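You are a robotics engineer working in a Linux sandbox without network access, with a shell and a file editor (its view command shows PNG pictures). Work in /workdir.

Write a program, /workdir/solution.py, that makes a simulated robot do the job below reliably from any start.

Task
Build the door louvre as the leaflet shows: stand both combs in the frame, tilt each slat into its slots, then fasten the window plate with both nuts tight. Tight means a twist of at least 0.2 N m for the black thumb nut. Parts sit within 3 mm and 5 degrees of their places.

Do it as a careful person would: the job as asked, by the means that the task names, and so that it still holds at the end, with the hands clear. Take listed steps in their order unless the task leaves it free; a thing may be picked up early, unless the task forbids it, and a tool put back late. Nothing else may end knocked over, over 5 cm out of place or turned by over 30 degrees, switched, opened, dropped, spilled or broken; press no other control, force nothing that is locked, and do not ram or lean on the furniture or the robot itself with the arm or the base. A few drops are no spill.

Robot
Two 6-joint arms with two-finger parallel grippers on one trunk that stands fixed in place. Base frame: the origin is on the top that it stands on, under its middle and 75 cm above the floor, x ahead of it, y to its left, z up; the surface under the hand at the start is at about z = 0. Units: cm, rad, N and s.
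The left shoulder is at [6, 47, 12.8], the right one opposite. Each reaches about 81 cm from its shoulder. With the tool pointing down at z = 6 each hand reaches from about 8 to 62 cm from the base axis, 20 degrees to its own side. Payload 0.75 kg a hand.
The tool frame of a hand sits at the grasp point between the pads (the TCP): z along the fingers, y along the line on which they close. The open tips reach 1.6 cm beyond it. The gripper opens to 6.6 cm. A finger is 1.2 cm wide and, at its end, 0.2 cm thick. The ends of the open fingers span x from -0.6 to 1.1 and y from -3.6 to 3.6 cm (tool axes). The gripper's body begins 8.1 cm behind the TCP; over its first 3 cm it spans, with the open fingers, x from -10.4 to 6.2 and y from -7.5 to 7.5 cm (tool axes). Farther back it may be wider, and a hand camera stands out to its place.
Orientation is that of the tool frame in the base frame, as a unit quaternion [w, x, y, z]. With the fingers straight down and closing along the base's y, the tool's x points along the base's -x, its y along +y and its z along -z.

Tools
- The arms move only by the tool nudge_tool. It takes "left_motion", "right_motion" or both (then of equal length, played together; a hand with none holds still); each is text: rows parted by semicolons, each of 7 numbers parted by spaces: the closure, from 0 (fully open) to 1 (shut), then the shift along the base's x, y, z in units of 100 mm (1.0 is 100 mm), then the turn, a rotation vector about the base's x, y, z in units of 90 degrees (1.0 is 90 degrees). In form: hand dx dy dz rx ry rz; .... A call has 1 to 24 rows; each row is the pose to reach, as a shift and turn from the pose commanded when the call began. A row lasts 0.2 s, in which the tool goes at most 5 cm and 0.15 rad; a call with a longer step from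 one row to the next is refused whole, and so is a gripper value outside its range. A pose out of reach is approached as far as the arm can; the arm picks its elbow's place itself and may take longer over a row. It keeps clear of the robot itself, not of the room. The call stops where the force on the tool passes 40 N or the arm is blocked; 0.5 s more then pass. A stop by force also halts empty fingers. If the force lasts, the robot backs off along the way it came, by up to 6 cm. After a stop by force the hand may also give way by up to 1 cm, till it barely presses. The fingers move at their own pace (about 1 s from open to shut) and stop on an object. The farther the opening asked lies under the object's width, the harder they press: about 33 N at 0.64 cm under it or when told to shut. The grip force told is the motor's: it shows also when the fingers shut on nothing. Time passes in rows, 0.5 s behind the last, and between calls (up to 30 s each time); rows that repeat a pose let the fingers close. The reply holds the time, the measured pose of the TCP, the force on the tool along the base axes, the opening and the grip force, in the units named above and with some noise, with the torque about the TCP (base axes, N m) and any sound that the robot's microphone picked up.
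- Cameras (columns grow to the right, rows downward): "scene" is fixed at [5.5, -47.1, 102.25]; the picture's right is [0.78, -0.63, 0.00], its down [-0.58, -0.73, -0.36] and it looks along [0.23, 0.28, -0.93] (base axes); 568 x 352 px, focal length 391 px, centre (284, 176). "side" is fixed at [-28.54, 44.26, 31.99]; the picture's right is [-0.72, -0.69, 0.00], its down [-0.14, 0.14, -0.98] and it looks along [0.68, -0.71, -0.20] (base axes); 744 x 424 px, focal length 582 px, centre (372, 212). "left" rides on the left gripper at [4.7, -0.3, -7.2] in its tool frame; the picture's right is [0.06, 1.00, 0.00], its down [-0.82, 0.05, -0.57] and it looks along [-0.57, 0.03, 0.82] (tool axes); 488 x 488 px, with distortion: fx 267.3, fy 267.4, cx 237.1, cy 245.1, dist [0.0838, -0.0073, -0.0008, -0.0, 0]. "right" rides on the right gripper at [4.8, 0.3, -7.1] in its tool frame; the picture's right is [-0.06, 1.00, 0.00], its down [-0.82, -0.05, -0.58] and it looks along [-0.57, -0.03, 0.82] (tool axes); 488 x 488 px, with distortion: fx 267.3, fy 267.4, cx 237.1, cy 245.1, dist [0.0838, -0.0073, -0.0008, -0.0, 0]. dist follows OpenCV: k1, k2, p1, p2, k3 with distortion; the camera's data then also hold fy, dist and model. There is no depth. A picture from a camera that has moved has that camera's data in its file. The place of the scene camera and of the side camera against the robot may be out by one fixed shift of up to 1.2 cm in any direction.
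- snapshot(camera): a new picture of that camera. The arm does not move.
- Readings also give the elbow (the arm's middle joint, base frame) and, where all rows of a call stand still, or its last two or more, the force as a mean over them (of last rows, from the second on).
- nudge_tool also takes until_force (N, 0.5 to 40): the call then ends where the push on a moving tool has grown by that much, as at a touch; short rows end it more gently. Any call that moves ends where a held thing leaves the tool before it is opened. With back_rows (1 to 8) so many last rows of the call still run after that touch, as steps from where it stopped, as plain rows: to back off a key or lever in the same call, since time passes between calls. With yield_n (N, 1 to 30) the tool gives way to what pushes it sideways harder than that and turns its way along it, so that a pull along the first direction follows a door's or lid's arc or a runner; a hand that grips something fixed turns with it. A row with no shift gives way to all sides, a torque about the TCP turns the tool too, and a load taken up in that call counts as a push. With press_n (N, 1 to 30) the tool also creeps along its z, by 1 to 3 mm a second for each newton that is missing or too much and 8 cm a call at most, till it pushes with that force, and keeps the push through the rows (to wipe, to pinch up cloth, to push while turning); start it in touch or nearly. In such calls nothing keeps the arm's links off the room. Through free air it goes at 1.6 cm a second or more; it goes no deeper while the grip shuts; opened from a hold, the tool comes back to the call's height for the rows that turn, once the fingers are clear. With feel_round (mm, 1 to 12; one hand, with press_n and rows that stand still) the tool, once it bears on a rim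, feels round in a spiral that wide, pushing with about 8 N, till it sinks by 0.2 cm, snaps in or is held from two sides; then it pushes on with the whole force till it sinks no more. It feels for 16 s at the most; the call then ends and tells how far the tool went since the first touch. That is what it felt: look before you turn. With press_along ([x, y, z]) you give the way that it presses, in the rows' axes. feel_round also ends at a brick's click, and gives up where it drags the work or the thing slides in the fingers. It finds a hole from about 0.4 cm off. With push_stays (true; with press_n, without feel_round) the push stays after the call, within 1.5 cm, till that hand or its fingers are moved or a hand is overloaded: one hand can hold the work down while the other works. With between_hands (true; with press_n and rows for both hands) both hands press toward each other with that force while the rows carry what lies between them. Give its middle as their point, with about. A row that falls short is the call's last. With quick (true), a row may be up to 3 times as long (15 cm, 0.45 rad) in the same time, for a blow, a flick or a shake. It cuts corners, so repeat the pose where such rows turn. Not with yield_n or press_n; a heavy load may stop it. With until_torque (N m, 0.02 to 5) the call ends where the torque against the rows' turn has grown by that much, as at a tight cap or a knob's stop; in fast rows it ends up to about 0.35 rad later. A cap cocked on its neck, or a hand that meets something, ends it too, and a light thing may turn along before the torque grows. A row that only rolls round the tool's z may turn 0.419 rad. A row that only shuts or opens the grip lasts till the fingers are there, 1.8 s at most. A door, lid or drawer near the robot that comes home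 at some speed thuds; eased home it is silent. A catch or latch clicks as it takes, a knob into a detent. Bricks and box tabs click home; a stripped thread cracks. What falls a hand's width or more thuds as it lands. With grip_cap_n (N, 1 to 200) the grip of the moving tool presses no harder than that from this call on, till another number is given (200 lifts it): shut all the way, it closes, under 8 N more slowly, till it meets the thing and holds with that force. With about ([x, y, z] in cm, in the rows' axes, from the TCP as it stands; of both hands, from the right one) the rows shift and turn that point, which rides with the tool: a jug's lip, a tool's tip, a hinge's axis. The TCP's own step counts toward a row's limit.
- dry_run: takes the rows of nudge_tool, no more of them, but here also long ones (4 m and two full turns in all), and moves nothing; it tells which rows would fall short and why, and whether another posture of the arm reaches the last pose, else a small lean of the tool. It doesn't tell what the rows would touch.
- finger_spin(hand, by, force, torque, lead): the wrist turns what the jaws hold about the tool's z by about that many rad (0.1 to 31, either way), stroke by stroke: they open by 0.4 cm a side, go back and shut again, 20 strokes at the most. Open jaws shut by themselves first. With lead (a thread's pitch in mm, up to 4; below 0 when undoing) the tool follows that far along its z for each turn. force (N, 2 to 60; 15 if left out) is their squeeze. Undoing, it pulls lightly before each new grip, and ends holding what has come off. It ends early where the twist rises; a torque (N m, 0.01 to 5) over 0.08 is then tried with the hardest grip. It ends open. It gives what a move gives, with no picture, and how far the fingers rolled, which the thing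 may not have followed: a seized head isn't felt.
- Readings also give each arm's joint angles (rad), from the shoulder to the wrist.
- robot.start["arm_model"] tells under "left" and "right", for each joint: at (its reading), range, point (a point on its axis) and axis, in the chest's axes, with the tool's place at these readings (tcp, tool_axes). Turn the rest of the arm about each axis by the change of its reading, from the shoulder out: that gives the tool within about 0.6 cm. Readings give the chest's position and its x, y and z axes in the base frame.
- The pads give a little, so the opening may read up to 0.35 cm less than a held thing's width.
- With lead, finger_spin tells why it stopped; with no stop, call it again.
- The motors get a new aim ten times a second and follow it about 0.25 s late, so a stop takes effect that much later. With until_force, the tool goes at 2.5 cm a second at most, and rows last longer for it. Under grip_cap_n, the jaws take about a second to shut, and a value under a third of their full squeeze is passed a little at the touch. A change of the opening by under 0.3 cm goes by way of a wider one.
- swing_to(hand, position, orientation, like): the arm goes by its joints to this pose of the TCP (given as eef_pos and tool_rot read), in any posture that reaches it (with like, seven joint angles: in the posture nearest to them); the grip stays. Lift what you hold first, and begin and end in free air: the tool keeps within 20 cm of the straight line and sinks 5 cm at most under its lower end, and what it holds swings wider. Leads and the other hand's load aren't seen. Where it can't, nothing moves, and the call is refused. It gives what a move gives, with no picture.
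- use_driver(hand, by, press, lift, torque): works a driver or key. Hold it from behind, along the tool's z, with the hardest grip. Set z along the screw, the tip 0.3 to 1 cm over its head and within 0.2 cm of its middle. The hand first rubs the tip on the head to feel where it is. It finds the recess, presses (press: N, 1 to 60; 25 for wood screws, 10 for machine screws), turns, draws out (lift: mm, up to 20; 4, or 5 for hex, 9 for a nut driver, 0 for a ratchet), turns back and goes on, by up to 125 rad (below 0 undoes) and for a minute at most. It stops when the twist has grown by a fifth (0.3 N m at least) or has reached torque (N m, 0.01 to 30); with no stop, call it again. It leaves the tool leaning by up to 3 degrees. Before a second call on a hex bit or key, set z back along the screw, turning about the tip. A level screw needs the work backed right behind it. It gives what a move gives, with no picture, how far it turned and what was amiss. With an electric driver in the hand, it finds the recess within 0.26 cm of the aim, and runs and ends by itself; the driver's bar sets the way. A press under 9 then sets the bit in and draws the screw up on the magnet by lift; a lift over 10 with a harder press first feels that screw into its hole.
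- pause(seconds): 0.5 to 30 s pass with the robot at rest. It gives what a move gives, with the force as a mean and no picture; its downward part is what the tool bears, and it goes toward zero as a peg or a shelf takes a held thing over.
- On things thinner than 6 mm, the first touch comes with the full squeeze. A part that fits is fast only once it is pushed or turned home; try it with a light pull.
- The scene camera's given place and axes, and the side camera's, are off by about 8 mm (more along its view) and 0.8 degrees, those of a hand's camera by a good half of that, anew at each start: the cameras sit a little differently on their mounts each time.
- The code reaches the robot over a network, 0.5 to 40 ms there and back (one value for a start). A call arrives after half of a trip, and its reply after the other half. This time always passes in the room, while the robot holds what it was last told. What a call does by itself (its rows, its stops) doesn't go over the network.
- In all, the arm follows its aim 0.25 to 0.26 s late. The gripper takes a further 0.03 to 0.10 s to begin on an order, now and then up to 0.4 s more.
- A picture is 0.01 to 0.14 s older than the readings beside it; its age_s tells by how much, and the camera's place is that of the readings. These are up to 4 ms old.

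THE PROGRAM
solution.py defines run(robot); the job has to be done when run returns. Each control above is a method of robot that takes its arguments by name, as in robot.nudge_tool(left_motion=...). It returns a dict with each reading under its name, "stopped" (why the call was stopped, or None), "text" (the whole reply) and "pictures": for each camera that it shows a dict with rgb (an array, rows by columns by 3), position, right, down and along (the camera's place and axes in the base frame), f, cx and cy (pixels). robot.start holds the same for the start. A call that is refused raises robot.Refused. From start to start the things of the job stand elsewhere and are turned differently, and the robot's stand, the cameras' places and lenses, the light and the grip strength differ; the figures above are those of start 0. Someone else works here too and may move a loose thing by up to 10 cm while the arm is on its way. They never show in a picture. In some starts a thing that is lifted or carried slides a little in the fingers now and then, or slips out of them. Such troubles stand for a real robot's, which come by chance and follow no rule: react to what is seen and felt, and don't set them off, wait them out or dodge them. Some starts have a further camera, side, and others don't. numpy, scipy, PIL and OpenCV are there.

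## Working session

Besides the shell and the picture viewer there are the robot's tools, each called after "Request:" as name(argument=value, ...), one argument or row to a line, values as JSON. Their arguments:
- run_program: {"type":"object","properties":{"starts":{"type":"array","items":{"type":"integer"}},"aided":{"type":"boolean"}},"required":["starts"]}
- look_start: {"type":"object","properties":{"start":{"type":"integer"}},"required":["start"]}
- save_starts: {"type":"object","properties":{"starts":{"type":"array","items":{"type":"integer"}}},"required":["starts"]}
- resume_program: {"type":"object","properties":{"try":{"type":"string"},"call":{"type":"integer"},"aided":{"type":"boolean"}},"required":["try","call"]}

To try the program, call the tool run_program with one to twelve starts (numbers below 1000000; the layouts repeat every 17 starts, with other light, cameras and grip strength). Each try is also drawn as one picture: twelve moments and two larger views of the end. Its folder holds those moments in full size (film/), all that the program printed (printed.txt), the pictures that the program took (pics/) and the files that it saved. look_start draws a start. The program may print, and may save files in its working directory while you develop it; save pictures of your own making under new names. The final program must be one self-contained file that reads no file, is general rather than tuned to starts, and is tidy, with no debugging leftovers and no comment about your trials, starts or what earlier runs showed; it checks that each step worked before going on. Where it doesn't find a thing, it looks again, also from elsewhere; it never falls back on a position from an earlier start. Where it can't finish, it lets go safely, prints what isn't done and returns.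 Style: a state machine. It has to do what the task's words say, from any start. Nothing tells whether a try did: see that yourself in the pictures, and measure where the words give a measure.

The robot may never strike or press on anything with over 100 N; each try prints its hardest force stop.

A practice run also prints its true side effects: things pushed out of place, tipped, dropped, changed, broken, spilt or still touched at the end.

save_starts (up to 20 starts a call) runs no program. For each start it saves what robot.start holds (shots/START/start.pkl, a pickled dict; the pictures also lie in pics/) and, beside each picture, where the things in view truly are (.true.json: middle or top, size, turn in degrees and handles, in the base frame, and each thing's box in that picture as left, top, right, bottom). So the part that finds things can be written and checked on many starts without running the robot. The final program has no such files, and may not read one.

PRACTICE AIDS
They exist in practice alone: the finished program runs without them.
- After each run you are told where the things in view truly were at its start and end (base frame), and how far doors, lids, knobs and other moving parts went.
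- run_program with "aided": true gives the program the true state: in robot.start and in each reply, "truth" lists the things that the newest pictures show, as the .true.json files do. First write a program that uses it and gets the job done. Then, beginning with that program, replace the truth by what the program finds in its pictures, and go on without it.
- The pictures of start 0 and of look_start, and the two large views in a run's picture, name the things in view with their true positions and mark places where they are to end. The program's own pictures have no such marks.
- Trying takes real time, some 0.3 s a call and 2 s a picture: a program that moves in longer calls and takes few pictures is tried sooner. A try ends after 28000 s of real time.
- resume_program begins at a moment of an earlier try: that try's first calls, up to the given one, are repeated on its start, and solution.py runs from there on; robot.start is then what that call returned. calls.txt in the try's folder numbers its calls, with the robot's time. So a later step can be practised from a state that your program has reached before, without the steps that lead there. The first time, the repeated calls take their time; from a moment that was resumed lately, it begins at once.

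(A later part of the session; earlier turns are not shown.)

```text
truly, at the start (base frame, cm): comb plate middle [25.0, -24.5, 2.9], turned -90.0 degrees; comb plate middle [36.2, -59.0, 2.9], turned 0.0 degrees; louvre slat middle [43.6, -6.5, 2.8], turned -90.0 degrees; louvre slat middle [29.8, -6.5, 2.8], turned -90.0 degrees; louvre slat middle [43.6, -0.3, 2.8], turned -90.0 degrees; louvre slat middle [29.8, -0.3, 2.8], turned -90.0 degrees; louvre slat middle [43.6, 5.9, 2.8], turned -90.0 degrees; louvre slat middle [29.8, 5.9, 2.8], turned -90.0 degrees; louvre slat middle [43.6, 12.1, 2.8], turned -90.0 degrees; louvre slat middle [29.8, 12.1, 2.8], turned -90.0 degrees; louvre slat middle [31.2, -24.5, 2.8], turned 0.0 degrees; small window plate middle [36.2, -47.3, 2.8], turned 0.0 degrees; black thumb nut middle [19.5, -15.5, 0.8], turned 130.0 degrees; black thumb nut middle [16.4, -24.3, 0.8], turned -32.0 degrees; louvre frame middle [42.4, -24.5, 4.3], turned -90.0 degrees; green kitting board middle [36.2, -24.5, 1.4], turned -90.0 degrees
truly, at the end (base frame, cm): comb plate middle [47.1, -24.5, 3.8], turned -90.0 degrees; comb plate middle [37.6, -24.5, 3.8], turned -90.0 degrees; louvre slat middle [42.4, -16.3, 4.4], turned -90.0 degrees; louvre slat middle [42.4, -20.6, 4.4], turned -90.0 degrees; louvre slat middle [42.3, -22.7, 4.4], turned -90.0 degrees; louvre slat middle [42.4, -24.9, 4.4], turned 90.0 degrees; louvre slat middle [42.4, -27.0, 4.4], turned -90.0 degrees; louvre slat middle [42.4, -29.2, 4.4], turned 90.0 degrees; louvre slat middle [42.4, -31.3, 4.4], turned -90.0 degrees; louvre slat middle [42.4, -33.5, 4.4], turned 90.0 degrees; louvre slat middle [42.4, -18.4, 4.4], turned 90.0 degrees; small window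 plate middle [42.3, -24.5, 6.1], turned 90.0 degrees; black thumb nut middle [42.3, -12.7, 6.9], turned 108.0 degrees; black thumb nut middle [42.3, -36.3, 6.9], turned -55.0 degrees; green kitting board middle [36.2, -24.5, 1.4], turned -90.0 degrees; louvre frame middle [42.3, -24.5, 4.3], turned -90.0 degrees
 3.83
== check call 425 t 685 real 1406 steps left 1
 427 689.2 move  r [ 0.02 -0.    0.07  0.19  0.14 -0.39] F [1.9 1.1 0. ] w 6.6
 427 689.2 move  l [-0.    0.04 -0.17  0.29  0.13  0.07] F [-1.1  3.2 -0.3] w 6.58
 428       look  r 0.85 448 [ 0.02  0.06 -0.    0.17 -0.25 -0.02]
           frame           [ 0.01 -0.06 -0.03  0.03  0.01 -0.13] tot [-0.07 -0.05 -0.03 -0.03  0.1   0.1 ]
           meas    0.79 53 [-0.01  0.    0.02 -0.13  0.09  0.  ]
           meas    0.79 53 [-0.03  0.01 -0.64 -0.13  0.1   0.  ]
   TRUTH black thumb nut [-0.1  0.  -0.3] -49.0 0   seen [-0.01  0.    0.02 -0.13  0.09  0.  ]
== tighten call 428 t 689 real 1412 steps left 1
 429 691.6 move  r [-0.01 -0.08  0.02 -0.26 -0.16  0.32] F [0.3 1.2 1.4] w 3.79
 430 692.5 grip  r [-0.    0.09 -0.04  0.23 -0.    0.  ] F [0.6 0.7 4.5] w 2.44
 431 693.2 roll  [ 0.   -0.01 -0.01] q6 0.358 F [ 0.6 -0.1  3.2] T 0.11 [0.0, 0.0, 0.15] w 2.43 33.1 False
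 432 694.0 roll  [-0.01 -0.01 -0.  ] q6 0.404 F [0.3 0.7 3.5] T 0.25 [0.01, 0.06, 0.29] w 2.43 32.9 False
 433 694.7 roll  [ 0.   -0.01 -0.01] q6 0.451 F [0.7 0.2 3.8] T 0.28 [0.01, 0.03, 0.32] w 2.43 33.6 False
 434 695.4 roll  [-0.   -0.01 -0.  ] q6 0.502 F [0.8 0.5 3.9] T 0.35 [0.01, 0.03, 0.39] w 2.43 32.8 False
 435 696.1 roll  [ 0.   -0.01  0.  ] q6 0.552 F [ 0.6 -0.4  3.6] T 0.37 [0.0, 0.06, 0.41] w 2.43 33.4 False
 436 697.1 grip  r [ 0.   -0.   -0.03  0.12 -0.02 -0.81] F [0.6 0.8 0.4] w 3.83
 437 698.4 push  r [ 0.06 -0.02 -0.02 -0.07 -0.24 -0.01] F [-0.5  0.2 -1.1] w 3.83
== check call 437 t 698 real 1438 steps left 1
 438 699.6 move  r [ 0.08 -0.   -0.02  0.3   0.14  0.07] F [1.7 1.3 0. ] w 6.6
 438 699.6 move  l [0.08 0.15 0.03 0.06 0.01 0.41] F [ 1.3 -2.3  0.3] w 6.58
 439       look  r 0.85 441 [ 0.01 -0.02 -0.09  0.33 -0.15 -0.11]
           frame           [-0.17 -0.03 -0.01 -0.   -0.    0.02] tot [-0.24 -0.08 -0.04 -0.03  0.1   0.12]
           meas    0.81 54 [ 0.01  0.    0.03 -0.09  0.19 -0.  ]
           meas    0.82 55 [-0.02  0.   -0.63 -0.07  0.21  0.  ]
   TRUTH black thumb nut [-0.1  0.  -0.3] -55.0 0   seen [ 0.01  0.    0.03 -0.09  0.19  0.  ]
== done call 439 t 700 real 1442 steps left 1
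== choose call 439 t 700 real 1442 steps left 0
== finish call 439 t 700 real 1442 steps left 0
 440 702.0 move  l [ 0.09  0.01  0.12 -0.22 -0.25 -0.01] F [ 1.5 -3.   0.9] w 6.58
 440 702.0 move  r [ 0.08  0.09  0.07 -0.32  0.11 -0.05] F [1.6 0.1 0.8] w 6.6
The louvre is built and both nuts are tight.
END 440 702.0 1445.906711101532

start 67: the program ran to its end; ended at 691 s after 432 calls; force stops 0; side effects: none; picture: runs/021_start67/film.png
truly, at the start (base frame, cm): comb plate middle [25.0, -24.5, 2.9], turned -90.0 degrees; comb plate middle [36.2, -59.0, 2.9], turned 0.0 degrees; louvre slat middle [43.6, -6.5, 2.8], turned -90.0 degrees; louvre slat middle [29.8, -6.5, 2.8], turned -90.0 degrees; louvre slat middle [43.6, -0.3, 2.8], turned -90.0 degrees; louvre slat middle [29.8, -0.3, 2.8], turned -90.0 degrees; louvre slat middle [43.6, 5.9, 2.8], turned -90.0 degrees; louvre slat middle [29.8, 5.9, 2.8], turned -90.0 degrees; louvre slat middle [43.6, 12.1, 2.8], turned -90.0 degrees; louvre slat middle [29.8, 12.1, 2.8], turned -90.0 degrees; louvre slat middle [31.2, -24.5, 2.8], turned 0.0 degrees; small window plate middle [36.2, -47.3, 2.8], turned 0.0 degrees; black thumb nut middle [17.9, -17.6, 0.8], turned 91.0 degrees; black thumb nut middle [19.1, -24.2, 0.8], turned 50.0 degrees; louvre frame middle [42.4, -24.5, 4.3], turned -90.0 degrees; green kitting board middle [36.2, -24.5, 1.4], turned -90.0 degrees
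truly, at the end (base frame, cm): comb plate middle [47.1, -24.5, 3.8], turned -90.0 degrees; comb plate middle [37.6, -24.5, 3.8], turned -90.0 degrees; louvre slat middle [42.3, -16.2, 4.4], turned -90.0 degrees; louvre slat middle [42.4, -20.5, 4.4], turned -90.0 degrees; louvre slat middle [42.4, -22.7, 4.4], turned -90.0 degrees; louvre slat middle [42.4, -24.8, 4.4], turned 90.0 degrees; louvre slat middle [42.4, -27.0, 4.4], turned -90.0 degrees; louvre slat middle [42.4, -29.1, 4.4], turned 90.0 degrees; louvre slat middle [42.4, -31.3, 4.4], turned -90.0 degrees; louvre slat middle [42.4, -33.4, 4.4], turned 90.0 degrees; louvre slat middle [42.4, -18.4, 4.4], turned -90.0 degrees; small window plate middle [42.3, -24.4, 6.1], turned 90.0 degrees; black thumb nut middle [42.3, -12.7, 6.9], turned 67.0 degrees; black thumb nut middle [42.3, -36.3, 6.9], turned 27.0 degrees; green kitting board middle [36.2, -24.5, 1.4], turned -90.0 degrees; louvre frame middle [42.3, -24.5, 4.3], turned -90.0 degrees
01 -0.08] tot [-0.05 -0.03 -0.01 -0.02  0.04  0.01]
           meas    0.82 54 [ 0.   -0.    0.01 -0.11  0.12 -0.  ]
           meas    0.80 53 [-0.02 -0.01 -0.63 -0.04  0.15  0.  ]
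   TRUTH black thumb nut [-0.1  0.  -0.2] 49.0 0   seen [ 0.   -0.    0.01 -0.11  0.12  0.  ]
== tighten call 417 t 676 real 1372 steps left 1
 418 678.6 move  r [-0.03  0.02  0.04  0.01 -0.08  0.15] F [ 0.9 -0.2  1. ] w 3.81
 419 679.7 grip  r [-0.04 -0.03 -0.08  0.13  0.23  0.23] F [-0.1 -0.5  4.1] w 2.43
 420 680.5 roll  [ 0.   -0.01 -0.01] q6 0.336 F [0.8 0.1 6. ] T 0.13 [0.17, 0.06, 0.18] w 2.43 28.5 False
 421 681.2 roll  [-0.   -0.01 -0.  ] q6 0.384 F [-0.6 -0.5  2.7] T 0.14 [0.11, -0.19, 0.18] w 2.43 28.6 False
 422 681.9 roll  [0. 0. 0.] q6 0.429 F [-1.3 -1.3  1.8] T 0.18 [0.12, -0.19, 0.22] w 2.43 28.4 False
 423 682.6 roll  [-0.   -0.01 -0.  ] q6 0.480 F [ 0.  -0.2  2.2] T 0.18 [0.13, -0.17, 0.23] w 2.43 28.8 False
 424 683.3 roll  [ 0.   -0.01  0.  ] q6 0.527 F [-0.8 -0.6  2.1] T 0.28 [0.09, -0.18, 0.32] w 2.43 28.9 False
 425 684.0 roll  [-0. -0.  0.] q6 0.575 F [-1.3 -0.8  2.5] T 0.27 [0.01, -0.14, 0.31] w 2.43 29.0 False
 426 684.8 roll  [-0.   -0.01 -0.  ] q6 0.628 F [-2.   0.1  2.7] T 0.30 [0.12, -0.13, 0.34] w 2.43 28.2 False
 427 685.5 roll  [ 0.01 -0.01  0.01] q6 0.675 F [-0.6 -0.9  2.1] T 0.37 [0.1, -0.09, 0.41] w 2.43 29.0 False
 428 686.4 grip  r [ 0.03 -0.01 -0.03 -0.16 -0.09 -0.95] F [0.6 0.3 1.3] w 3.75
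 429 687.7 push  r [-0.    0.02 -0.02  0.04 -0.01 -0.38] F [-0.5 -0.2 -1.7] w 3.75
== check call 429 t 688 real 1405 steps left 1
 430 689.1 move  r [ 0.09  0.05 -0.06 -0.01  0.14 -0.12] F [2.7 0.9 1.4] w 6.6
 430 689.1 move  l [-0.06 -0.   -0.14  0.22 -0.1  -0.28] F [-1.   2.3 -0.4] w 6.6
 431       look  r 0.80 423 [ 0.03  0.02 -0.01 -0.   -0.14  0.  ]
           frame           [ 0.02 -0.02 -0.   -0.01 -0.02 -0.07] tot [-0.03 -0.05 -0.01 -0.03  0.02 -0.06]
           meas    0.79 52 [-0.   -0.01  0.02 -0.11  0.11  0.  ]
           meas    0.77 51 [-0.03 -0.01 -0.63 -0.11  0.14  0.  ]
   TRUTH black thumb nut [-0.1  0.  -0.3] 27.0 0   seen [-0.   -0.01  0.02 -0.11  0.11 -0.  ]
== done call 431 t 689 real 1408 steps left 1
== choose call 431 t 689 real 1408 steps left 0
== finish call 431 t 689 real 1408 steps left 0
 432 691.3 move  l [ 0.05 -0.09  0.17 -0.28 -0.13  0.19] F [ 1.5 -2.5  0.8] w 6.6
 432 691.3 move  r [ 0.06  0.15 -0.01  0.27 -0.23  0.24] F [1.3 0.2 0.8] w 6.6
The louvre is built and both nuts are tight.
END 432 691.3 1409.8180751800537
```

```bash
cd /workdir; for d in runs/021_*; do echo "$d"; grep -n "Setback\|SAYS\|REFUSED\|== set_down" $d/printed.txt | cut -c1-170; done; cat dev/tw.py
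```

```text
runs/021_start51
65:Setback in stand: the comb caught on the frame
runs/021_start52
270:  SAYS 142 nudge_tool stopped in row 3 (left hand): the held thing left the tool; the commanded pose is now the measured one | stopped= stopped in row 3 (left hand): 
273:Setback in hand_over: a move was stopped
runs/021_start54
90:  SAYS 52 nudge_tool stopped in row 4 (right hand): the held thing left the tool; the commanded pose is now the measured one | stopped= stopped in row 4 (right hand): 
92:Setback in pick: a move was stopped
344:Setback in hand_over: the part does not show in the fingers
354:Setback in hand_over: the part does not show in the fingers
364:Setback in hand_over: the part does not show in the fingers
374:Setback in hand_over: the part does not show in the fingers
616:  SAYS 310 nudge_tool stopped in row 15 (left hand): the held thing left the tool; the commanded pose is now the measured one | stopped= stopped in row 15 (left hand)
619:Setback in hand_over: a move was stopped
runs/021_start55
625:Setback in check: the part is short of its seat
runs/021_start57
28:  SAYS 19 nudge_tool stopped in row 2 (right hand): the held thing left the tool; the commanded pose is now the measured one | stopped= stopped in row 2 (right hand): 
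31:Setback in relay: a move was stopped
343:  SAYS 182 nudge_tool stopped in row 24 (left hand): the held thing left the tool; the commanded pose is now the measured one | stopped= stopped in row 24 (left hand)
346:Setback in hand_over: a move was stopped
370:Setback in pick: no hand can take the part as it lies
383:Setback in pick: the part is not where it was
420:Setback in pick: the part is not where it was
436:Setback in pick: no hand can take the part as it lies
457:Setback in pick: the part is not where it was
474:Setback in pick: the part is not where it was
runs/021_start60
runs/021_start61
67:Setback in stand: the comb caught on the frame
runs/021_start62
runs/021_start63
runs/021_start65
runs/021_start66
runs/021_start67
import sys,re
for f in sys.argv[1:]:
    print(f); cur=None
    for l in open(f+'/printed.txt'):
        if l.startswith('== tighten'): cur=[]
        elif l.startswith('== ') and cur is not None: print('   T',' '.join(cur)); cur=None
        elif cur is not None and ' roll ' in l:
            m=re.search(r'T (\S+) .* w (\S+) (\S+)',l); cur.append(m[1]); 
        elif 'TRUTH black' in l or 'Setback' in l or 'TWIST' in l or ('SAYS' in l and 'torque grew' not in l): print(l.rstrip()[:150])
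        elif ' roll ' in l and 'True' in l: print(l.rstrip()[:150])
```

```bash
cd /workdir; sed -n 84,112p runs/021_start54/printed.txt | cut -c1-150; echo ...; sed -n 330,410p runs/021_start54/printed.txt | cut -c1-150
```

```text
  48  71.7 move  r [ 0.14 -0.24  0.12 -0.18 -0.03  0.24] F [ 3.  -0.1  0. ] w 6.59
  48  71.7 move  l [-0.01  0.02 -0.24  0.23  0.37  0.43] F [-0.4 -0.5  0.5] w 6.59
  49       look  r 0.98 365 [-0.11 -0.08  0.07 -0.03  0.19  0.09]
           meas    0.99 258 [ 0.   -0.02 -0.03  0.03 -0.03  0.03]
  50  73.8 push  r [-0.18  0.15  0.07  0.15  0.13 -0.39] F [ 0.3 -0.1  2.2] w 5.7
  51  75.3 grip  r [-0.04  0.   -0.08  0.    0.12 -0.  ] F [-0.6  0.   4.8] w 4.28
  SAYS 52 nudge_tool stopped in row 4 (right hand): the held thing left the tool; the commanded pose is now the measured one | stopped= stopped in row
  52  77.5 move  r [-0.17  0.05  0.08  0.11  0.19  0.01] F [0.6 0.2 0.1] w 0.0
Setback in pick: a move was stopped
== recover call 52 t 78 real 181 steps left 13
  53  78.4 grip  r [0. 0. 0. 0. 0. 0.] F [0.1 0.2 1.2] w 0.6
  54  79.8 push  r [ 0.24 -0.15  0.45 -0.58 -0.82  0.01] F [ 0.5 -0.2 -2.1] w 0.6
== search call 54 t 80 real 185 steps left 13
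  56  82.0 move  r [-0.16  0.04  0.    0.01  0.26 -0.06] F [ 0.  -0.9 -1.1] w 6.57
  56  82.0 move  l [-0.09 -0.03  0.26 -0.11 -0.55 -0.51] F [-0.2 -0.4 -1.5] w 6.59
  57       look  r 0.99 290 [-0.02 -0.04 -0.05 -0.03 -0.03 -0.04]
           find    ['1.04 [ 36.  -59.    2.9] 0', '0.99 [ 36.  -59.    2.8] 0', '0.99 [ 36.  -59.    2.8] 0', '0.95 [ 33.9 -59.    2.9] 0']
== pick call 57 t 82 real 201 steps left 13
  58  92.9 move  r [-0.05  0.23  0.04  0.01  0.17  0.23] F [-0.1 -0.7  1.2] w 6.57
  58  92.9 move  l [-0.   -0.08  0.19 -0.11 -0.21 -0.28] F [-0.5  0.7  0.3] w 6.59
  59       look  r 0.96 113 [ 0.01 -0.02  0.01 -0.02  0.01  0.1 ]
           find    ['1.03 [ 36.  -59.    2.9] 0', '1.00 [ 36.  -59.    2.8] 0', '0.81 [ 38.2 -59.    2.9] 0', '0.77 [ 38.2 -59.    2.8] 0']
  60 105.8 push  r [ 0.    0.01 -0.03  0.16 -0.17 -0.62] F [0.3 0.4 1.9] w 5.67
  61 107.2 grip  r [-0.06  0.01 -0.12  0.    0.23 -0.  ] F [0.7 0.5 5.7] w 4.28
  62 108.6 move  r [ 0.04 -0.02 -0.01  0.11  0.19  0.01] F [ 0.4 -0.4 -1.8] w 4.28
== carry_on call 62 t 109 real 242 steps left 13
== relay call 62 t 109 real 242 steps left 13
  63 113.5 move  r [-0.22 -0.3  -0.4  -0.95  0.25  0.16] F [ 1.2 -0.1  0.6] w 4.28
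  63 113.5 move  l [0.02 0.21 0.04 0.07 0.13 0.35] F [ 0.8 -0.5  0.1] w 6.19
...
== pick call 173 t 282 real 551 steps left 9
 175 288.1 move  l [0.15 0.1  0.21 0.46 0.44 0.09] F [-2.   3.5 -1. ] w 6.59
 175 288.1 move  r [-0.14  0.05 -0.08  0.22 -0.19  0.12] F [ 2.5  0.4 -0.4] w 6.59
 176       look  l 0.98 451 [-0.07 -0.01  0.04  0.13 -0.02 -0.02]
           meas    1.00 92 [ 0.02  0.05  0.01 -0.    0.03 -0.04]
 177 290.1 push  l [-0.05  0.06  0.16 -0.12 -0.01  0.1 ] F [ 0.  -0.8  1.4] w 4.89
 178 291.4 grip  l [-0.03  0.24 -0.4   0.79  0.56  0.19] F [-2.4  4.6  0.2] w 3.5
 179 292.8 move  l [-0.18 -0.11 -0.21  0.59  0.57 -0.1 ] F [ 0.3 -0.7 -1.8] w 3.5
== carry_on call 179 t 293 real 566 steps left 9
== hand_over call 179 t 293 real 566 steps left 9
 181 299.5 move  l [ 0.28  0.18 -0.36  0.58 -0.04  0.96] F [ 0.8 -0.1  1.5] w 3.47
 181 299.5 move  r [-0.1  -0.06 -0.14 -0.31  0.07 -0.  ] F [-0.2 -2.3 -1.7] w 2.02
 182       look  l 0.88 238 [-0.03 -0.01  0.03 -0.08  0.11  0.  ]
           meas    0.22 15 [-0.3  -0.08  0.29 -0.76 -0.26 -0.06]
Setback in hand_over: the part does not show in the fingers
== recover call 182 t 300 real 577 steps left 9
 183 300.5 grip  r [0.08 0.13 0.01 0.11 0.   0.01] F [-0.3 -0.2 -0.4] w 2.02
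 184 301.9 push  r [ 0.21  0.01  0.09  0.11 -0.21  0.03] F [-0.7 -3.  -1.7] w 2.02
== carry_on call 184 t 302 real 581 steps left 9
== hand_over call 184 t 302 real 581 steps left 9
 185 303.2 move  l [-0.13 -0.19 -0.09  0.17 -0.25 -0.15] F [ 2.6 -3.2 -1.9] w 3.47
 185 303.2 move  r [ 0.06  0.02  0.13  0.35 -0.12 -0.09] F [0.5 3.5 1.3] w 2.02
 186       look  l 0.84 255 [ 0.01 -0.07  0.01 -0.06  0.05  0.1 ]
           meas    0.48 29 [ 0.19  0.12  0.29  2.42 -2.54 -1.72]
Setback in hand_over: the part does not show in the fingers
== recover call 186 t 303 real 586 steps left 9
 187 304.4 grip  r [-0.   -0.05 -0.04 -0.   -0.   -0.  ] F [0.  3.4 1. ] w 2.02
 188 305.7 push  r [-0.06  0.03  0.02  0.21  0.04  0.16] F [ 0.7  0.  -1.8] w 2.02
== carry_on call 188 t 306 real 589 steps left 9
== hand_over call 188 t 306 real 589 steps left 9
 189 307.5 move  l [ 0.06  0.09  0.24 -0.15 -0.15  0.67] F [-2.7  4.   1.4] w 3.47
 189 307.5 move  r [ 0.06  0.13  0.03 -0.03 -0.22 -0.11] F [-0.5 -2.3 -1.1] w 2.02
 190       look  l 0.86 290 [-0.03 -0.02 -0.01 -0.09 -0.01  0.08]
           meas    0.43 26 [ 0.29  0.15  0.24  0.34 -0.25 -1.05]
Setback in hand_over: the part does not show in the fingers
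== recover call 190 t 308 real 595 steps left 9
 191 308.5 grip  r [ 0.    0.02  0.01  0.13 -0.01 -0.1 ] F [-0.3 -2.7  0.1] w 2.02
 192 309.9 push  r [-0.05 -0.05  0.05  0.01  0.13  0.02] F [ 0.4 -3.3 -0.6] w 2.02
== carry_on call 192 t 310 real 599 steps left 9
== hand_over call 192 t 310 real 599 steps left 9
 193 311.2 move  l [-0.05  0.    0.07  0.19  0.2   0.35] F [-2.8  3.4  0.7] w 3.47
 193 311.2 move  r [ 0.01 -0.12  0.19  0.15  0.11  0.02] F [-1.5 -2.6 -0.5] w 2.02
 194       look  l 0.74 329 [-0.05 -0.01  0.02  0.01  0.01 -0.07]
           meas    0.47 28 [ 0.21  0.15  0.26  0.95 -2.12 -1.49]
Setback in hand_over: the part does not show in the fingers
== recover call 194 t 311 real 603 steps left 9
 195 312.3 grip  r [ 0.02  0.04 -0.01  0.12 -0.04 -0.12] F [-1.5 -2.1 -0.6] w 2.02
 196 313.6 push  r [ 0.22  0.06  0.04  0.25  0.09 -0.05] F [-1.2 -3.4 -2. ] w 2.02
== carry_on call 196 t 314 real 606 steps left 9
== hand_over call 196 t 314 real 606 steps left 9
 197 315.5 move  l [-0.01 -0.1  -0.26  0.56  0.11  0.11] F [ 2.7 -4.1 -2.2] w 3.47
 197 315.5 move  r [-0.03  0.08  0.03 -0.31  0.19 -0.  ] F [1.2 2.9 0.9] w 2.02
 198       look  l 0.89 260 [-0.02 -0.01 -0.    0.01  0.07  0.09]
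           meas    0.58 35 [ 0.21  0.15  0.24  2.74 -1.83 -1.4 ]
 199       look  r 0.79 993 [-0.    0.09  0.01 -0.04 -0.03  0.01]
           meas    0.16 18 [-0.   -0.   -0.13  0.02 -0.01 -0.  ]
 200 317.9 move  r [-0.03 -0.08 -0.07 -0.1   0.06 -0.07] F [-0.7 -0.5  1.7] w 2.02
 201 318.8 grip  r [ 0.11 -0.07 -0.17 -0.2  -0.23 -0.26] F [-0.8  0.7  2.2] w 0.1
 202 319.8 grip  l [-0.05 -0.01  0.07 -0.18 -0.07 -0.24] F [ 1.3 -1.  -1. ] w 5.17
 203 321.1 move  l [ 0.01 -0.16  0.17  0.14  0.29  0.13] F [ 1.7 -2.  -1.7] w 6.57
== gauge call 203 t 321 real 621 steps left 9
 204       look  l 0.82 993 [ 0.05 -0.04  0.05 -0.07  0.04 -0.08]
           meas    0.99 78 [ 0.01  0.15 -0.16  0.55 -0.42  1.21]
== slot call 204 t 321 real 623 steps left 9
 205 325.3 move  r [ 0.11 -0.   -0.12 -0.07  0.19 -0.15] F [2.4 4.5 0.2] w 0.08
 205 325.3 move  l [-0.09  0.17  0.26  0.08 -0.34  0.08] F [ 1.4 -1.9  1.1] w 6.57
 206       look  r 0.89 1026 [ 0.04 -0.   -0.    0.02 -0.2   0.03]
           frame           [-0.01 -0.01  0.   -0.09 -0.   -0.16] tot [ 0.04 -0.01  0.03 -0.07 -0.09 -0.21]
           meas    0.81 71 [-0.    0.    0.   -0.05 -0.22  0.  ]
 207 326.9 move  r [-0.12  0.02 -0.04 -0.06  0.   -0.26] F [ 2.7  3.9 -0.7] w 0.08
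 208 328.4 push  r [-0.06  0.02 -0.02 -0.09  0.07 -0.05] F [1.9 4.  0.4] w 0.08
== slide_home call 208 t 328 real 636 steps left 9
 209 329.8 push  r [-0.04 -0.01  0.01 -0.08  0.09 -0.31] F [ 3.5  3.3 -0.2] w 0.08
 210 331.1 grip  r [ 0.03 -0.01  0.01 -0.   -0.17  0.18] F [ 0.6  0.9 -0.6] w 0.77
 211 332.7 push  r [-0.08 -0.01  0.11  0.49 -0.11  0.25] F [-2.1 -3.7  0.8] w 0.77
== check call 211 t 333 real 645 steps left 9
 212 334.7 move  r [-0.04 -0.02  0.15 -0.25 -0.19  0.23] F [3.1 1.8 1.2] w 6.59
 212 334.7 move  l [ 0.1  -0.04 -0.37  0.65  0.11 -0.13] F [-1.4  0.7 -0.8] w 6.57
 213       look  r 0.90 1049 [-0.03  0.02  0.02 -0.04  0.11 -0.19]
           frame           [ 0.03 -0.01 -0.01  0.11  0.03  0.24] tot [ 0.07 -0.02  0.02  0.04 -0.06  0.04]
           meas    1.00 103 [-0.05 -0.05 -0.01  0.8  -0.38 -0.  ]
```

```bash
cd /workdir; sed -n 336,510p runs/021_start57/printed.txt | grep -v " move \|== recover\|== carry" | cut -c1-150
```

```text
 178       look  l 0.99 429 [ 0.03  0.01 -0.05  0.15 -0.12 -0.02]
           meas    1.00 90 [ 0.02 -0.    0.02 -0.01  0.02 -0.05]
 179 288.0 push  l [-0.1  -0.03  0.18 -0.21 -0.36 -0.28] F [ 0.8 -0.2  1.4] w 4.9
 180 289.1 grip  l [ 0.05  0.14 -0.24  0.33  0.    0.16] F [-0.6 -0.5  2.6] w 3.49
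== hand_over call 181 t 290 real 571 steps left 9
  SAYS 182 nudge_tool stopped in row 24 (left hand): the held thing left the tool; the commanded pose is now the measured one | stopped= stopped in ro
 183 297.4 grip  l [-0.01 -0.01  0.09 -0.17 -0.06  0.08] F [ 0.1  0.6 -0.3] w 0.61
 184 298.8 push  l [ 0.17 -0.26  1.69 -1.48 -0.88 -0.22] F [ 2.8 -4.3 -1.4] w 0.61
 185 299.5 grip  r [0. 0. 0. 0. 0. 0.] F [-0.5  1.1 -0.8] w 1.94
 186 300.9 push  r [ 0.06  0.1   0.57  1.25 -0.78 -0.13] F [ 0.7  0.2 -2.3] w 1.94
== search call 186 t 301 real 586 steps left 9
 190       look  r 0.83 740 [ 0.01 -0.03  0.01 -0.17  0.1   0.12]
           find    ['0.27 [ 24.5 -24.    2.4] 3', '0.25 [ 24.4 -24.2   2.9] 0', '0.14 [ 28.  -23.6   2.9] 0', '0.13 [ 27.9 -23.5   4.1] 20']
 192       look  r 0.92 870 [-0.02 -0.02  0.05 -0.18  0.07  0.03]
           find    ['0.48 [ 40.6 -16.6   7. ] 13', '0.47 [ 40.2 -15.3   6.3] 0', '0.25 [45.6 -7.4  2.9] 0', '0.21 [45.4 -7.4  2.8] 6']
 194       look  r 0.96 638 [ 0.07  0.02 -0.03 -0.13 -0.12  0.1 ]
           find    ['0.71 [ 17.5 -11.7   0.7] 7', '0.65 [ 17.5 -11.8   0.2] 0', '0.34 [23.5 -5.8  0.2] 0', '0.26 [23.4 -6.   0.4] 2']
 196       look  r 0.85 1015 [ 0.01 -0.08  0.05 -0.14  0.03  0.01]
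           find    ['0.85 [ 24.4 -23.9   1.3] 4', '0.79 [ 24.5 -24.4   2.9] 0', '0.75 [ 24.5 -24.4   2.9] 1', '0.50 [ 48.9 -22.5   4.6] 44']
== pick call 196 t 322 real 628 steps left 9
Setback in pick: no hand can take the part as it lies
== search call 196 t 322 real 628 steps left 9
 198       look  r 0.87 1018 [-0.08 -0.09 -0.08 -0.13  0.13 -0.12]
           find    ['0.75 [ 51.4 -24.1   7.7] 6', '0.75 [ 24.7 -24.4   3.1] 25', '0.60 [ 25.2 -25.2   1.4] 3', '0.56 [ 50.6 -22.6   6.4] 6']
== pick call 198 t 329 real 640 steps left 9
 200       look  r 0.88 660 [ 0.01 -0.02  0.03 -0.26 -0.1   0.08]
           find    ['0.61 [ 49.  -15.5   1.2] 1', '0.54 [44.5 -4.7  3. ] 2', '0.52 [ 48.9 -15.6   1.4] 0', '0.51 [ 44.8 -22.6   7.1] 7']
           meas    0.38 48 [-0.11  0.06 -0.13  0.5   2.26  5.26]
Setback in pick: the part is not where it was
== search call 200 t 336 real 653 steps left 9
 202       look  r 0.83 574 [ 0.01  0.01 -0.01 -0.05  0.02 -0.05]
           find    ['0.36 [ 50.9 -21.5   6. ] 1', '0.34 [ 50.7 -21.5   6.3] 0', '0.32 [ 46.9 -27.2   6.2] 17', '0.31 [ 47.3 -29.3   7.2] 17']
 204       look  r 0.80 732 [-0.01 -0.04 -0.02 -0.09  0.   -0.12]
           find    ['0.46 [ 47.  -27.3   5.8] 37', '0.44 [ 45.3 -10.6   1.4] 0', '0.43 [ 48.  -30.    6.1] 41', '0.42 [ 47.3 -25.5   5.4] 43']
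 206       look  r 0.87 923 [ 0.02 -0.05 -0.01 -0.07 -0.09 -0.07]
           find    ['0.72 [ 24.4 -25.1   1.4] 1', '0.46 [ 50.  -21.4   5.7] 11', '0.29 [ 50.  -21.6   6.3] 0', '0.26 [ 24.4 -25.1   1.4] 0']
 208       look  r 0.89 552 [-0.03  0.01  0.07 -0.13 -0.03  0.32]
           find    []
 210       look  r 0.89 390 [-0.03 -0.03 -0.07 -0.13  0.08 -0.15]
           find    ['0.63 [ 48.9 -33.    1.3] 5', '0.53 [ 47.3 -34.6   5.7] 1', '0.49 [ 44.4 -46.4   2.7] 1', '0.49 [ 48.8 -33.1   1.4] 0']
 212       look  r 0.89 688 [-0.08  0.04  0.06 -0.12  0.25  0.16]
           find    ['0.07 [46.3 -6.   1. ] 7', '0.04 [46.2 -6.   0.7] 4']
 214       look  r 0.91 612 [-0.03  0.02  0.03  0.15  0.04  0.03]
           find    ['0.94 [ 36.  -58.6   2.8] 14', '0.94 [ 36.  -58.6   2.8] 14', '0.86 [ 35.6 -59.4   1.2] 9', '0.84 [ 35.6 -59.4   1.3] 9']
== pick call 214 t 387 real 748 steps left 9
 216       look  r 0.98 176 [-0.08 -0.06 -0.05 -0.04  0.14  0.08]
           find    ['0.69 [ 36.1 -59.2   2.4] 26', '0.23 [ 34.3 -56.4   4.2] 14', '0.20 [ 36.  -58.9   2.9] 0', '0.18 [ 36.2 -58.8   2.4] 4']
           meas    0.44 52 [ 0.06  0.13 -0.05 -0.29  0.25 -1.41]
Setback in pick: the part is not where it was
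== search call 216 t 394 real 761 steps left 9
 218       look  r 0.98 297 [-0.05 -0.03 -0.09 -0.04  0.08  0.01]
           find    ['0.21 [ 34.9 -62.    4.5] 4', '0.20 [ 36.  -58.8   3.1] 13', '0.15 [ 35.2 -62.3   2.9] 0', '0.15 [ 35.2 -62.3   2.9] 0']
 220       look  r 0.92 109 [ 0.03 -0.01  0.03  0.03  0.09  0.02]
           find    ['0.73 [ 36.2 -59.3   2.3] 8', '0.72 [ 36.1 -59.4   2.5] 8', '0.68 [ 50.6 -76.3   0.2] 0', '0.68 [ 50.4 -76.3   0.2] 0']
 222       look  r 0.91 579 [-0.05  0.04  0.05  0.18  0.07  0.1 ]
           find    ['0.96 [ 36.3 -59.2   1.6] 14', '0.94 [ 36.  -59.3   1.3] 13', '0.87 [ 36.  -58.6   2.9] 17', '0.83 [ 35.9 -58.5   3.1] 18']
== pick call 222 t 413 real 797 steps left 9
Setback in pick: no hand can take the part as it lies
== search call 222 t 413 real 797 steps left 9
 224       look  r 0.98 172 [-0.05 -0.02 -0.05  0.05 -0.04  0.03]
           find    ['0.43 [ 44.2 -48.7   2.9] 0', '0.43 [ 44.  -48.8   3.3] 2', '0.16 [ 36.  -59.6   3. ] 4', '0.14 [ 35.7 -61.9   3.7] 6']
 226       look  r 0.95 90 [ 0.05 -0.09  0.1   0.03  0.03 -0.08]
           find    ['0.86 [ 36.  -59.6   3. ] 16', '0.65 [ 35.9 -59.3   2.9] 4', '0.64 [ 36.2 -59.    1.5] 11', '0.45 [ 35.7 -59.    1.4] 0']
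 228       look  r 0.96 612 [-0.07 -0.01 -0.01  0.03  0.09 -0.03]
           find    ['0.81 [ 36.  -58.5   2.9] 12', '0.80 [ 36.  -58.4   3. ] 12', '0.73 [ 35.7 -59.4   1.3] 7', '0.55 [ 28.  -46.4   2.5] 1']
== pick call 228 t 432 real 833 steps left 9
 230       look  r 0.98 159 [-0.02 -0.04 -0.04  0.02  0.07  0.03]
           find    ['0.20 [ 36.  -58.8   2.9] 0', '0.20 [ 36.  -58.8   2.9] 0', '0.18 [ 36.3 -58.8   2.2] 4', '0.17 [ 36.3 -58.8   2.2] 4']
           meas    0.42 53 [ 0.05  0.06 -0.06 -0.26  0.79 -1.3 ]
Setback in pick: the part is not where it was
== search call 230 t 439 real 844 steps left 9
 232       look  r 0.98 240 [-0.05  0.   -0.04  0.01  0.04  0.12]
           find    ['0.14 [ 34.9 -61.9   4.1] 8', '0.13 [ 36.  -59.6   3. ] 5', '0.13 [ 36.1 -58.4   3.2] 4', '0.10 [ 36.1 -59.6   2.9] 0']
 234       look  r 0.94 93 [ 0.07 -0.07  0.06  0.07  0.09 -0.05]
           find    ['0.80 [ 36.  -59.5   2.8] 11', '0.78 [ 36.  -59.4   2.6] 11', '0.73 [ 29.  -71.8   0.2] 0', '0.71 [ 28.9 -71.7   0.7] 1']
== pick call 234 t 451 real 867 steps left 9
 236       look  r 0.96 27 [ 0.02 -0.03  0.01  0.07  0.03 -0.01]
           find    ['0.12 [ 31.6 -76.5   0.2] 0']
           meas    0.67 84 [-0.1  -0.09  0.36  0.14  0.1  -0.27]
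Setback in pick: the part is not where it was
== search call 236 t 458 real 880 steps left 9
 238       look  r 0.92 92 [ 0.03 -0.04 -0.04  0.09  0.03  0.03]
           find    ['0.74 [ 35.9 -59.    3. ] 13', '0.62 [ 35.9 -58.8   2.9] 0', '0.54 [ 26.9 -62.7   0.2] 0', '0.39 [ 26.9 -62.8   0.3] 0']
 240       look  r 0.92 112 [ 0.03 -0.02  0.07  0.01  0.03 -0.01]
           find    ['0.71 [ 36.2 -59.3   2.1] 11', '0.67 [ 36.1 -59.5   2.6] 9', '0.67 [ 50.6 -76.3   0.2] 0', '0.67 [ 50.6 -76.4   0.2] 0']
 242       look  r 0.92 281 [ 0.   -0.1   0.03 -0.13  0.23  0.16]
           find    ['0.85 [ 35.9 -58.9   1.4] 0', '0.83 [ 35.9 -59.1   2.8] 27', '0.82 [ 36.8 -58.9   1.4] 0', '0.82 [ 36.8 -58.9   1.4] 0']
 244       look  r 1.00 107 [ 0.01  0.    0.03 -0.08  0.03 -0.01]
           find    ['0.15 [ 45.5 -76.4   0.2] 0', '0.12 [ 45.5 -76.4   0.2] 2', '0.03 [ 44.1 -63.7   4.8] 2', '-0.04 [ 44.7 -63.    2.9] 0']
 246       look  r 0.90 570 [-0.07  0.06  0.06  0.06  0.11 -0.04]
           find    ['0.96 [ 36.1 -59.2   1.5] 13', '0.95 [ 36.2 -59.3   1.4] 13', '0.85 [ 36.1 -58.6   2.8] 17', '0.82 [ 36.  -58.4   3.2] 18']
 248       look  r 0.89 1022 [-0.   -0.06  0.05 -0.07 -0.05 -0.08]
           find    ['0.28 [ 23.5 -59.6   0.2] 0', '0.24 [ 23.5 -59.6   0.1] 0', '0.15 [ 14.4 -46.9   0.2] 0', '0.02 [ 23.3 -58.5   1.3] 7']
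 250       look  r 0.88 470 [-0.01  0.04 -0.08 -0.07 -0.04 -0.03]
           find    ['0.46 [ 44.4 -46.4   2.8] 1', '0.41 [ 47.7 -45.2   4.8] 2', '0.38 [ 44.4 -48.2   2.9] 0', '0.35 [ 44.4 -48.1   3.1] 5']
 252       look  r 0.87 1034 [-0.01 -0.1   0.06 -0.14 -0.02  0.06]
           find    ['0.80 [ 24.5 -24.4   2.9] 0', '0.76 [ 24.5 -24.4   2.8] 0', '0.26 [ 24.4 -23.9   1.4] 0', '0.22 [ 24.4 -23.9   1.4] 0']
== pick call 252 t 514 real 991 steps left 9
```

```bash
cd /workdir; sed -n 510,560p runs/021_start57/printed.txt | grep -v " move \|== recover\|== carry" | cut -c1-150; cat dev/mont.py; cd runs/021_start57; python3 - <<'EOF'
import cv2,numpy as np
ims=[cv2.resize(cv2.imread('d%03d.jpg'%n),(520,520)) for n in (190,194,196,198,214,252)]
cv2.imwrite('/workdir/v/a.png',np.vstack([np.hstack(ims[:3]),np.hstack(ims[3:])]))
EOF
```

```text
 254       look  r 0.94 632 [ 0.07  0.06  0.08 -0.04 -0.19  0.15]
           find    ['0.76 [28.8 -3.2  4.2] 1', '0.19 [28.6 -4.2  2.9] 0', '0.15 [ 25.6 -24.6   2.9] 0', '0.14 [ 23.7 -23.3   1.7] 2']
           meas    0.44 56 [-0.17  0.07  0.03 -0.03 -0.47 -0.01]
 257       look  l 0.98 124 [ 0.    0.01  0.02 -0.04  0.04 -0.02]
           find    ['0.90 [ 17.4 -11.9   0.6] 5', '0.56 [ 17.2 -12.2   0.2] 0', '0.02 [27.2 -3.9  1.4] 0', '0.02 [27.2 -3.9  1.4] 0']
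           meas    0.30 27 [ 0.19  0.13  0.11 -0.27 -1.74  3.89]
 260       look  r 0.74 14 [-0.02 -0.03 -0.02  0.04 -0.06  0.06]
           find    ['0.85 [ 17.5 -11.7   0.7] 7', '0.85 [ 17.5 -11.7   0.7] 7', '0.49 [ 17.5 -11.8   0.2] 0', '0.34 [19.6 -5.4  1.4] 0']
 261 551.2 push  r [-0.07 -0.03 -0.02 -0.46  0.02  0.46] F [0.8 0.4 1.2] w 4.9
 262 552.2 grip  r [ 0.01 -0.02 -0.12  0.   -0.01 -0.13] F [-0.6  0.1  7.3] w 3.49
== relay call 263 t 554 real 1057 steps left 9
 266       look  r 0.86 445 [ 0.06 -0.02  0.05 -0.09 -0.1  -0.14]
           meas    0.92 84 [ 0.03  0.07 -0.02 -0.73 -0.38  0.12]
 267       look  l 0.82 764 [ 0.   -0.05 -0.01  0.04  0.12  0.18]
           meas    1.00 48 [-0.15  0.09  0.02  0.04 -0.09  0.02]
 269 564.4 grip  l [-0.01 -0.03 -0.12 -0.13  0.19 -0.16] F [-3.6  3.1  0.1] w 3.49
 270 565.4 grip  r [ 0.06 -0.03 -0.09 -0.23  0.06 -0.17] F [0.2 1.  0.9] w 5.18
== hand_over call 271 t 567 real 1077 steps left 9
 274       look  l 0.85 403 [-0.09  0.02 -0.06 -0.14 -0.04 -0.06]
           meas    0.97 59 [0.02 0.05 0.06 0.11 0.76 0.26]
 275       look  r 0.81 520 [-0.01  0.    0.11  0.13  0.05  0.02]
           meas    1.00 107 [-0.    0.   -0.04 -0.06 -0.35 -0.  ]
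 277 577.3 grip  r [ 0.04 -0.01 -0.13 -0.11  0.02 -0.03] F [-0.2 -0.4  2.3] w 0.07
 278 578.4 grip  l [ 0.01 -0.01  0.01  0.15 -0.03 -0.  ] F [ 2.6 -3.2 -2.6] w 5.18
== gauge call 279 t 580 real 1097 steps left 9
 280       look  l 0.87 1114 [-0.01  0.03  0.    0.02 -0.1  -0.07]
           meas    1.00 79 [ 0.04 -0.   -0.03 -0.   -0.03 -0.02]
== slot call 280 t 580 real 1098 steps left 9
 282       look  r 0.86 1033 [ 0.16  0.06 -0.01 -0.   -0.23 -0.16]
           frame           [ 0.03  0.08  0.01 -0.16  0.01 -0.05] tot [ 0.09  0.05  0.06 -0.12 -0.03 -0.1 ]
           meas    0.98 82 [-0.    0.    0.01 -0.   -0.07  0.  ]
 284 586.9 push  r [ 0.02 -0.02 -0.07  0.42 -0.09  0.03] F [2.9 3.5 1.2] w 0.07
import sys,pickle,glob,cv2,numpy as np
def mont(ims,out,cols=3):
    h=max(i.shape[0] for i in ims); w=max(i.shape[1] for i in ims)
    ims=[cv2.copyMakeBorder(i,0,h-i.shape[0],0,w-i.shape[1],0) for i in ims]
    while len(ims)%cols: ims.append(ims[0]*0)
    cv2.imwrite(out,np.vstack([np.hstack(ims[i:i+cols]) for i in range(0,len(ims),cols)]))
if __name__=='__main__':
    out=sys.argv[1]; sc=float(sys.argv[2]); cols=int(sys.argv[3]); ims=[]
    for f in sys.argv[4:]:
        if f.endswith('pkl'):
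            d=pickle.load(open(f,'rb')); c=d['cam']; im=d['pictures'][c]['rgb'][:,:,::-1]
        else: im=cv2.imread(f); c='right' if ('right' in f or 'left' in f) else ''
        if c in('left','right'): im=im[::-1,::-1]
        im=cv2.resize(np.ascontiguousarray(im),None,fx=sc,fy=sc,interpolation=cv2.INTER_CUBIC)
        cv2.putText(im,f.split('/')[-1][:-4],(5,18),0,.55,(0,0,255),1)
        ims.append(im)
    mont(ims,out,cols)
```

View /workdir/v/a.png

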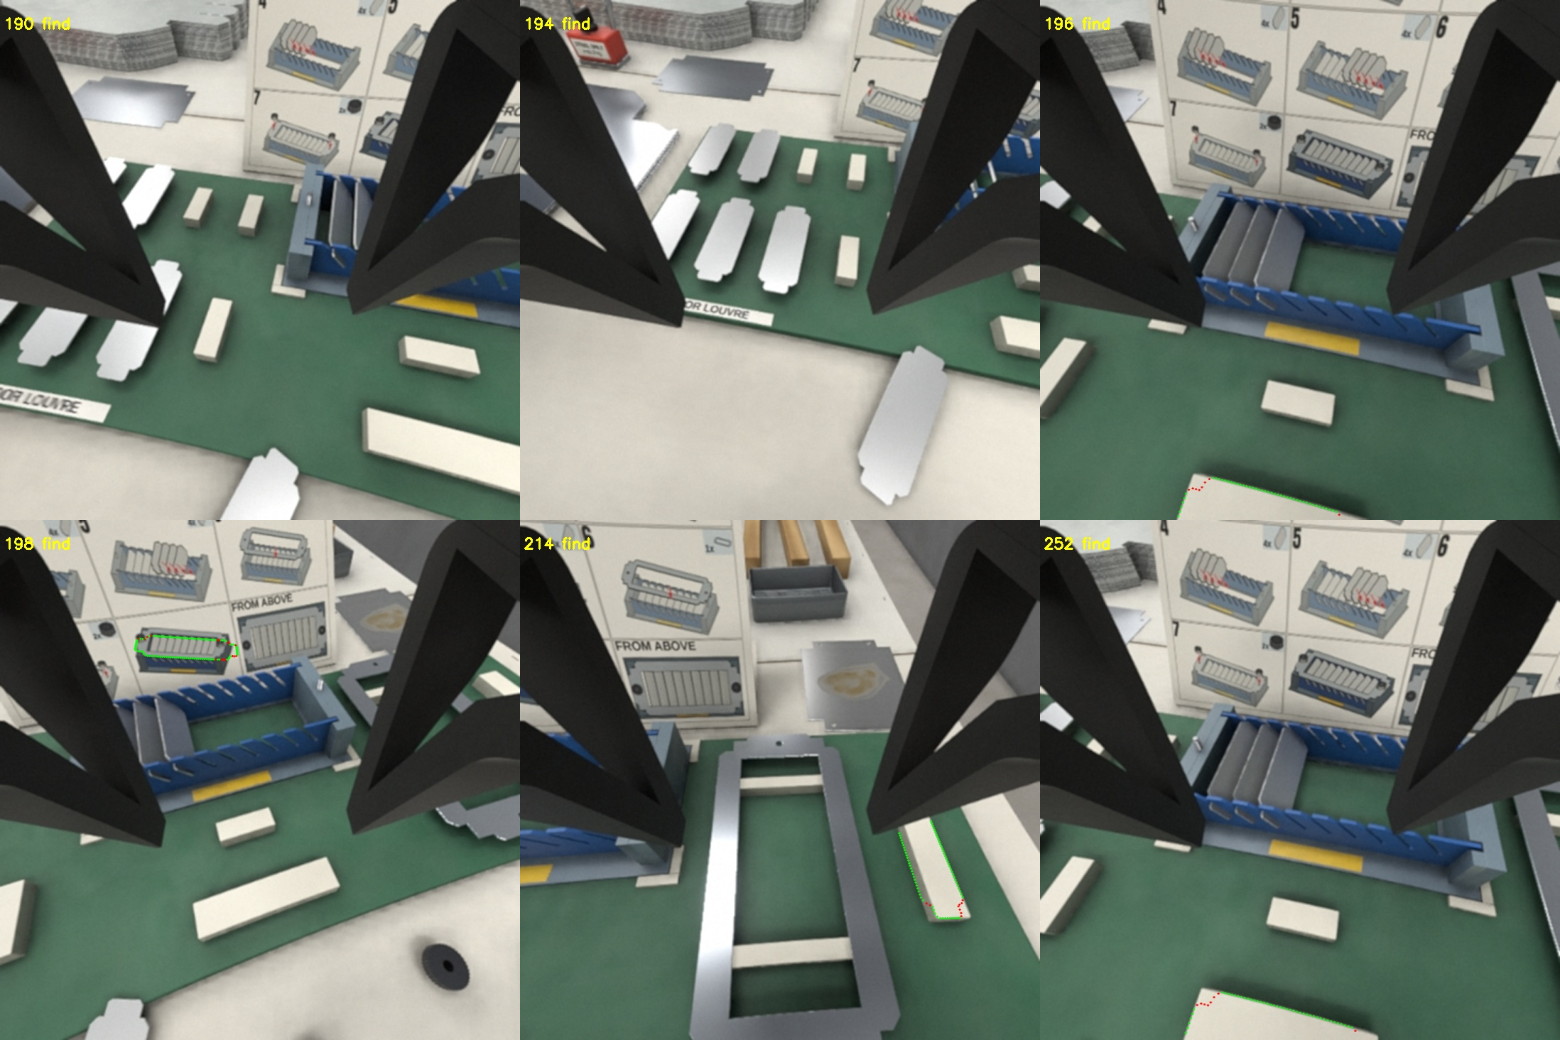

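```bash
cd /workdir; sed -n 608,650p runs/021_start55/printed.txt | cut -c1-130; cd runs/021_start54; python3 - <<'EOF'
import cv2,numpy as np
ims=[cv2.resize(cv2.imread('d%03d.jpg'%n),(520,520)) for n in (182,186,198,199,204)]+[cv2.resize(cv2.imread('d%03d.jpg'%176),(520,520))]
cv2.imwrite('/workdir/v/a.png',np.vstack([np.hstack(ims[:3]),np.hstack(ims[3:])]))
EOF
```

```text
           frame           [-0.07  0.    0.05 -0.04 -0.01  0.02] tot [ 0.    0.02  0.05  0.    0.   -0.25]
           meas    0.95 123 [-0.    0.   -0.    0.01 -0.01  0.01]
 304 455.1 move  r [ 0.03 -0.04 -0.06 -0.03  0.15 -0.  ] F [ 0.  -1.  -2.4] w 2.15
 305 460.5 push  r [ 0.12  0.16  0.28  0.34 -0.75  0.13] F [ 3.2  3.4 -0.3] w 2.15
 306 462.3 push  r [ 0.07  0.03  0.28  0.25 -0.52  0.17] F [ 0.3 -1.3  4.2] w 2.14
 307 464.1 grip  r [-0.02 -0.02 -0.07  0.09  0.24  0.  ] F [-0.2  0.6  0.1] w 3.22
 308 465.2 push  r [ 0.18  0.14  0.19  0.45 -0.54 -0.18] F [ 1.1  0.3 -1.3] w 3.22
== check call 308 t 465 real 906 steps left 3
 309 468.4 move  r [ 0.1   0.17  0.24  0.47 -0.24  0.32] F [-0.3  0.5 -1.7] w 6.6
 309 468.4 move  l [-0.13  0.04 -0.11  0.1   0.23  0.24] F [0.3 0.1 0.6] w 6.59
 310       look  r 0.88 685 [-0.11 -0.02  0.07 -0.14  0.23 -0.2 ]
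           frame           [ 0.07 -0.04 -0.06  0.05 -0.04  0.3 ] tot [ 0.07 -0.01 -0.01  0.05 -0.03  0.05]
           meas    0.31 97 [ 0.01 -0.21  0.07  0.07 -0.02 -0.06]
           meas    0.93 287 [ 0.2   0.04  0.69 -0.08 -2.89 -0.09]
           meas    0.93 285 [0.19 0.04 0.67 0.02 2.5  0.14]
           meas    0.93 285 [ 0.19  0.04  0.03 -0.04 -0.18  0.02]
   TRUTH small window plate [-0.   0.2  1.3] 90.0 0   seen [-0.04  0.23  1.33 -0.11 -0.08 -0.09]
Setback in check: the part is short of its seat
== pick call 310 t 468 real 916 steps left 3
 311 472.3 move  r [ 0.02 -0.1  -0.16 -0.25  0.02 -0.1 ] F [0.2 0.1 0.9] w 6.6
 311 472.3 move  l [ 0.   -0.08  0.04  0.11  0.23 -0.09] F [-1.1  1.4 -0.7] w 6.59
 312       look  r 0.82 526 [ 0.    0.09 -0.01  0.05 -0.1  -0.09]
           find    ['0.91 [ 42.4 -24.5   7.4] 0', '0.53 [ 42.5 -20.    7.1] 2', '0.40 [ 42.5 -23.    6.3] 0', '0.30 [ 42.5 -20.2  
 313 480.8 push  r [ 0.03 -0.    0.14  0.15  0.15 -0.03] F [-0.3 -0.3  1.5] w 3.5
 314 481.7 grip  r [-0.02  0.06 -0.07  0.16 -0.   -0.  ] F [0.1 1.1 3.5] w 2.15
 315 483.1 move  r [ 0.03  0.01 -0.22  0.02  0.12  0.29] F [ 0.4  0.8 -3.3] w 2.15
== carry_on call 315 t 483 real 953 steps left 3
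== lay call 315 t 483 real 953 steps left 3
 316 484.1 move  r [ 0.03 -0.06  0.02 -0.02  0.09 -0.04] F [-0.3  0.1 -1.4] w 2.15
 316 484.1 move  l [ 0.01  0.04  0.14 -0.23 -0.11 -0.09] F [ 3.2 -1.7  0.6] w 6.59
 317       look  r 0.89 364 [-0.1   0.01  0.04  0.02  0.07  0.29]
           frame           [ 0.04  0.01 -0.05 -0.05  0.05 -0.28] tot [ 0.12 -0.01 -0.05  0.    0.02 -0.23]
           meas    0.93 130 [ 0.24 -0.01 -0.19  0.98  0.83 -0.18]
 318 485.6 move  r [-0.03  0.02  0.06 -0.47  0.4   0.2 ] F [-0.1 -0.3 -0.9] w 2.15
 318 485.6 move  l [-0.02 -0.02 -0.17  0.11  0.23 -0.22] F [-0.6  0.8  1.3] w 6.59
 319       look  r 0.90 319 [ 0.07  0.09 -0.06  0.14 -0.01  0.08]
           frame           [-0.07  0.    0.09 -0.03 -0.02  0.03] tot [ 0.04 -0.    0.03 -0.03 -0.   -0.2 ]
           meas    0.96 134 [ 0.02  0.02  0.08  0.57  0.67 -0.15]
 320 487.3 move  r [-0.13 -0.01 -0.05 -0.09  0.22 -0.07] F [-0.1 -0.1 -0.4] w 2.15
 321 492.6 push  r [ 0.1   0.25  0.18  0.45 -0.36 -0.1 ] F [ 3.2  1.7 -2.3] w 2.14
 322 494.2 push  r [ 0.03  0.09  0.2   0.36 -0.12 -0.13] F [-0.6 -0.2  1.9] w 2.15
 323 495.1 grip  r [ 0.   -0.05 -0.08 -0.16 -0.    0.16] F [-0.9 -0.2  1.5] w 3.25
 324 496.2 push  r [ 0.15  0.14  0.26  0.38 -0.46  0.06] F [ 0.   0.  -1.4] w 3.25
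```

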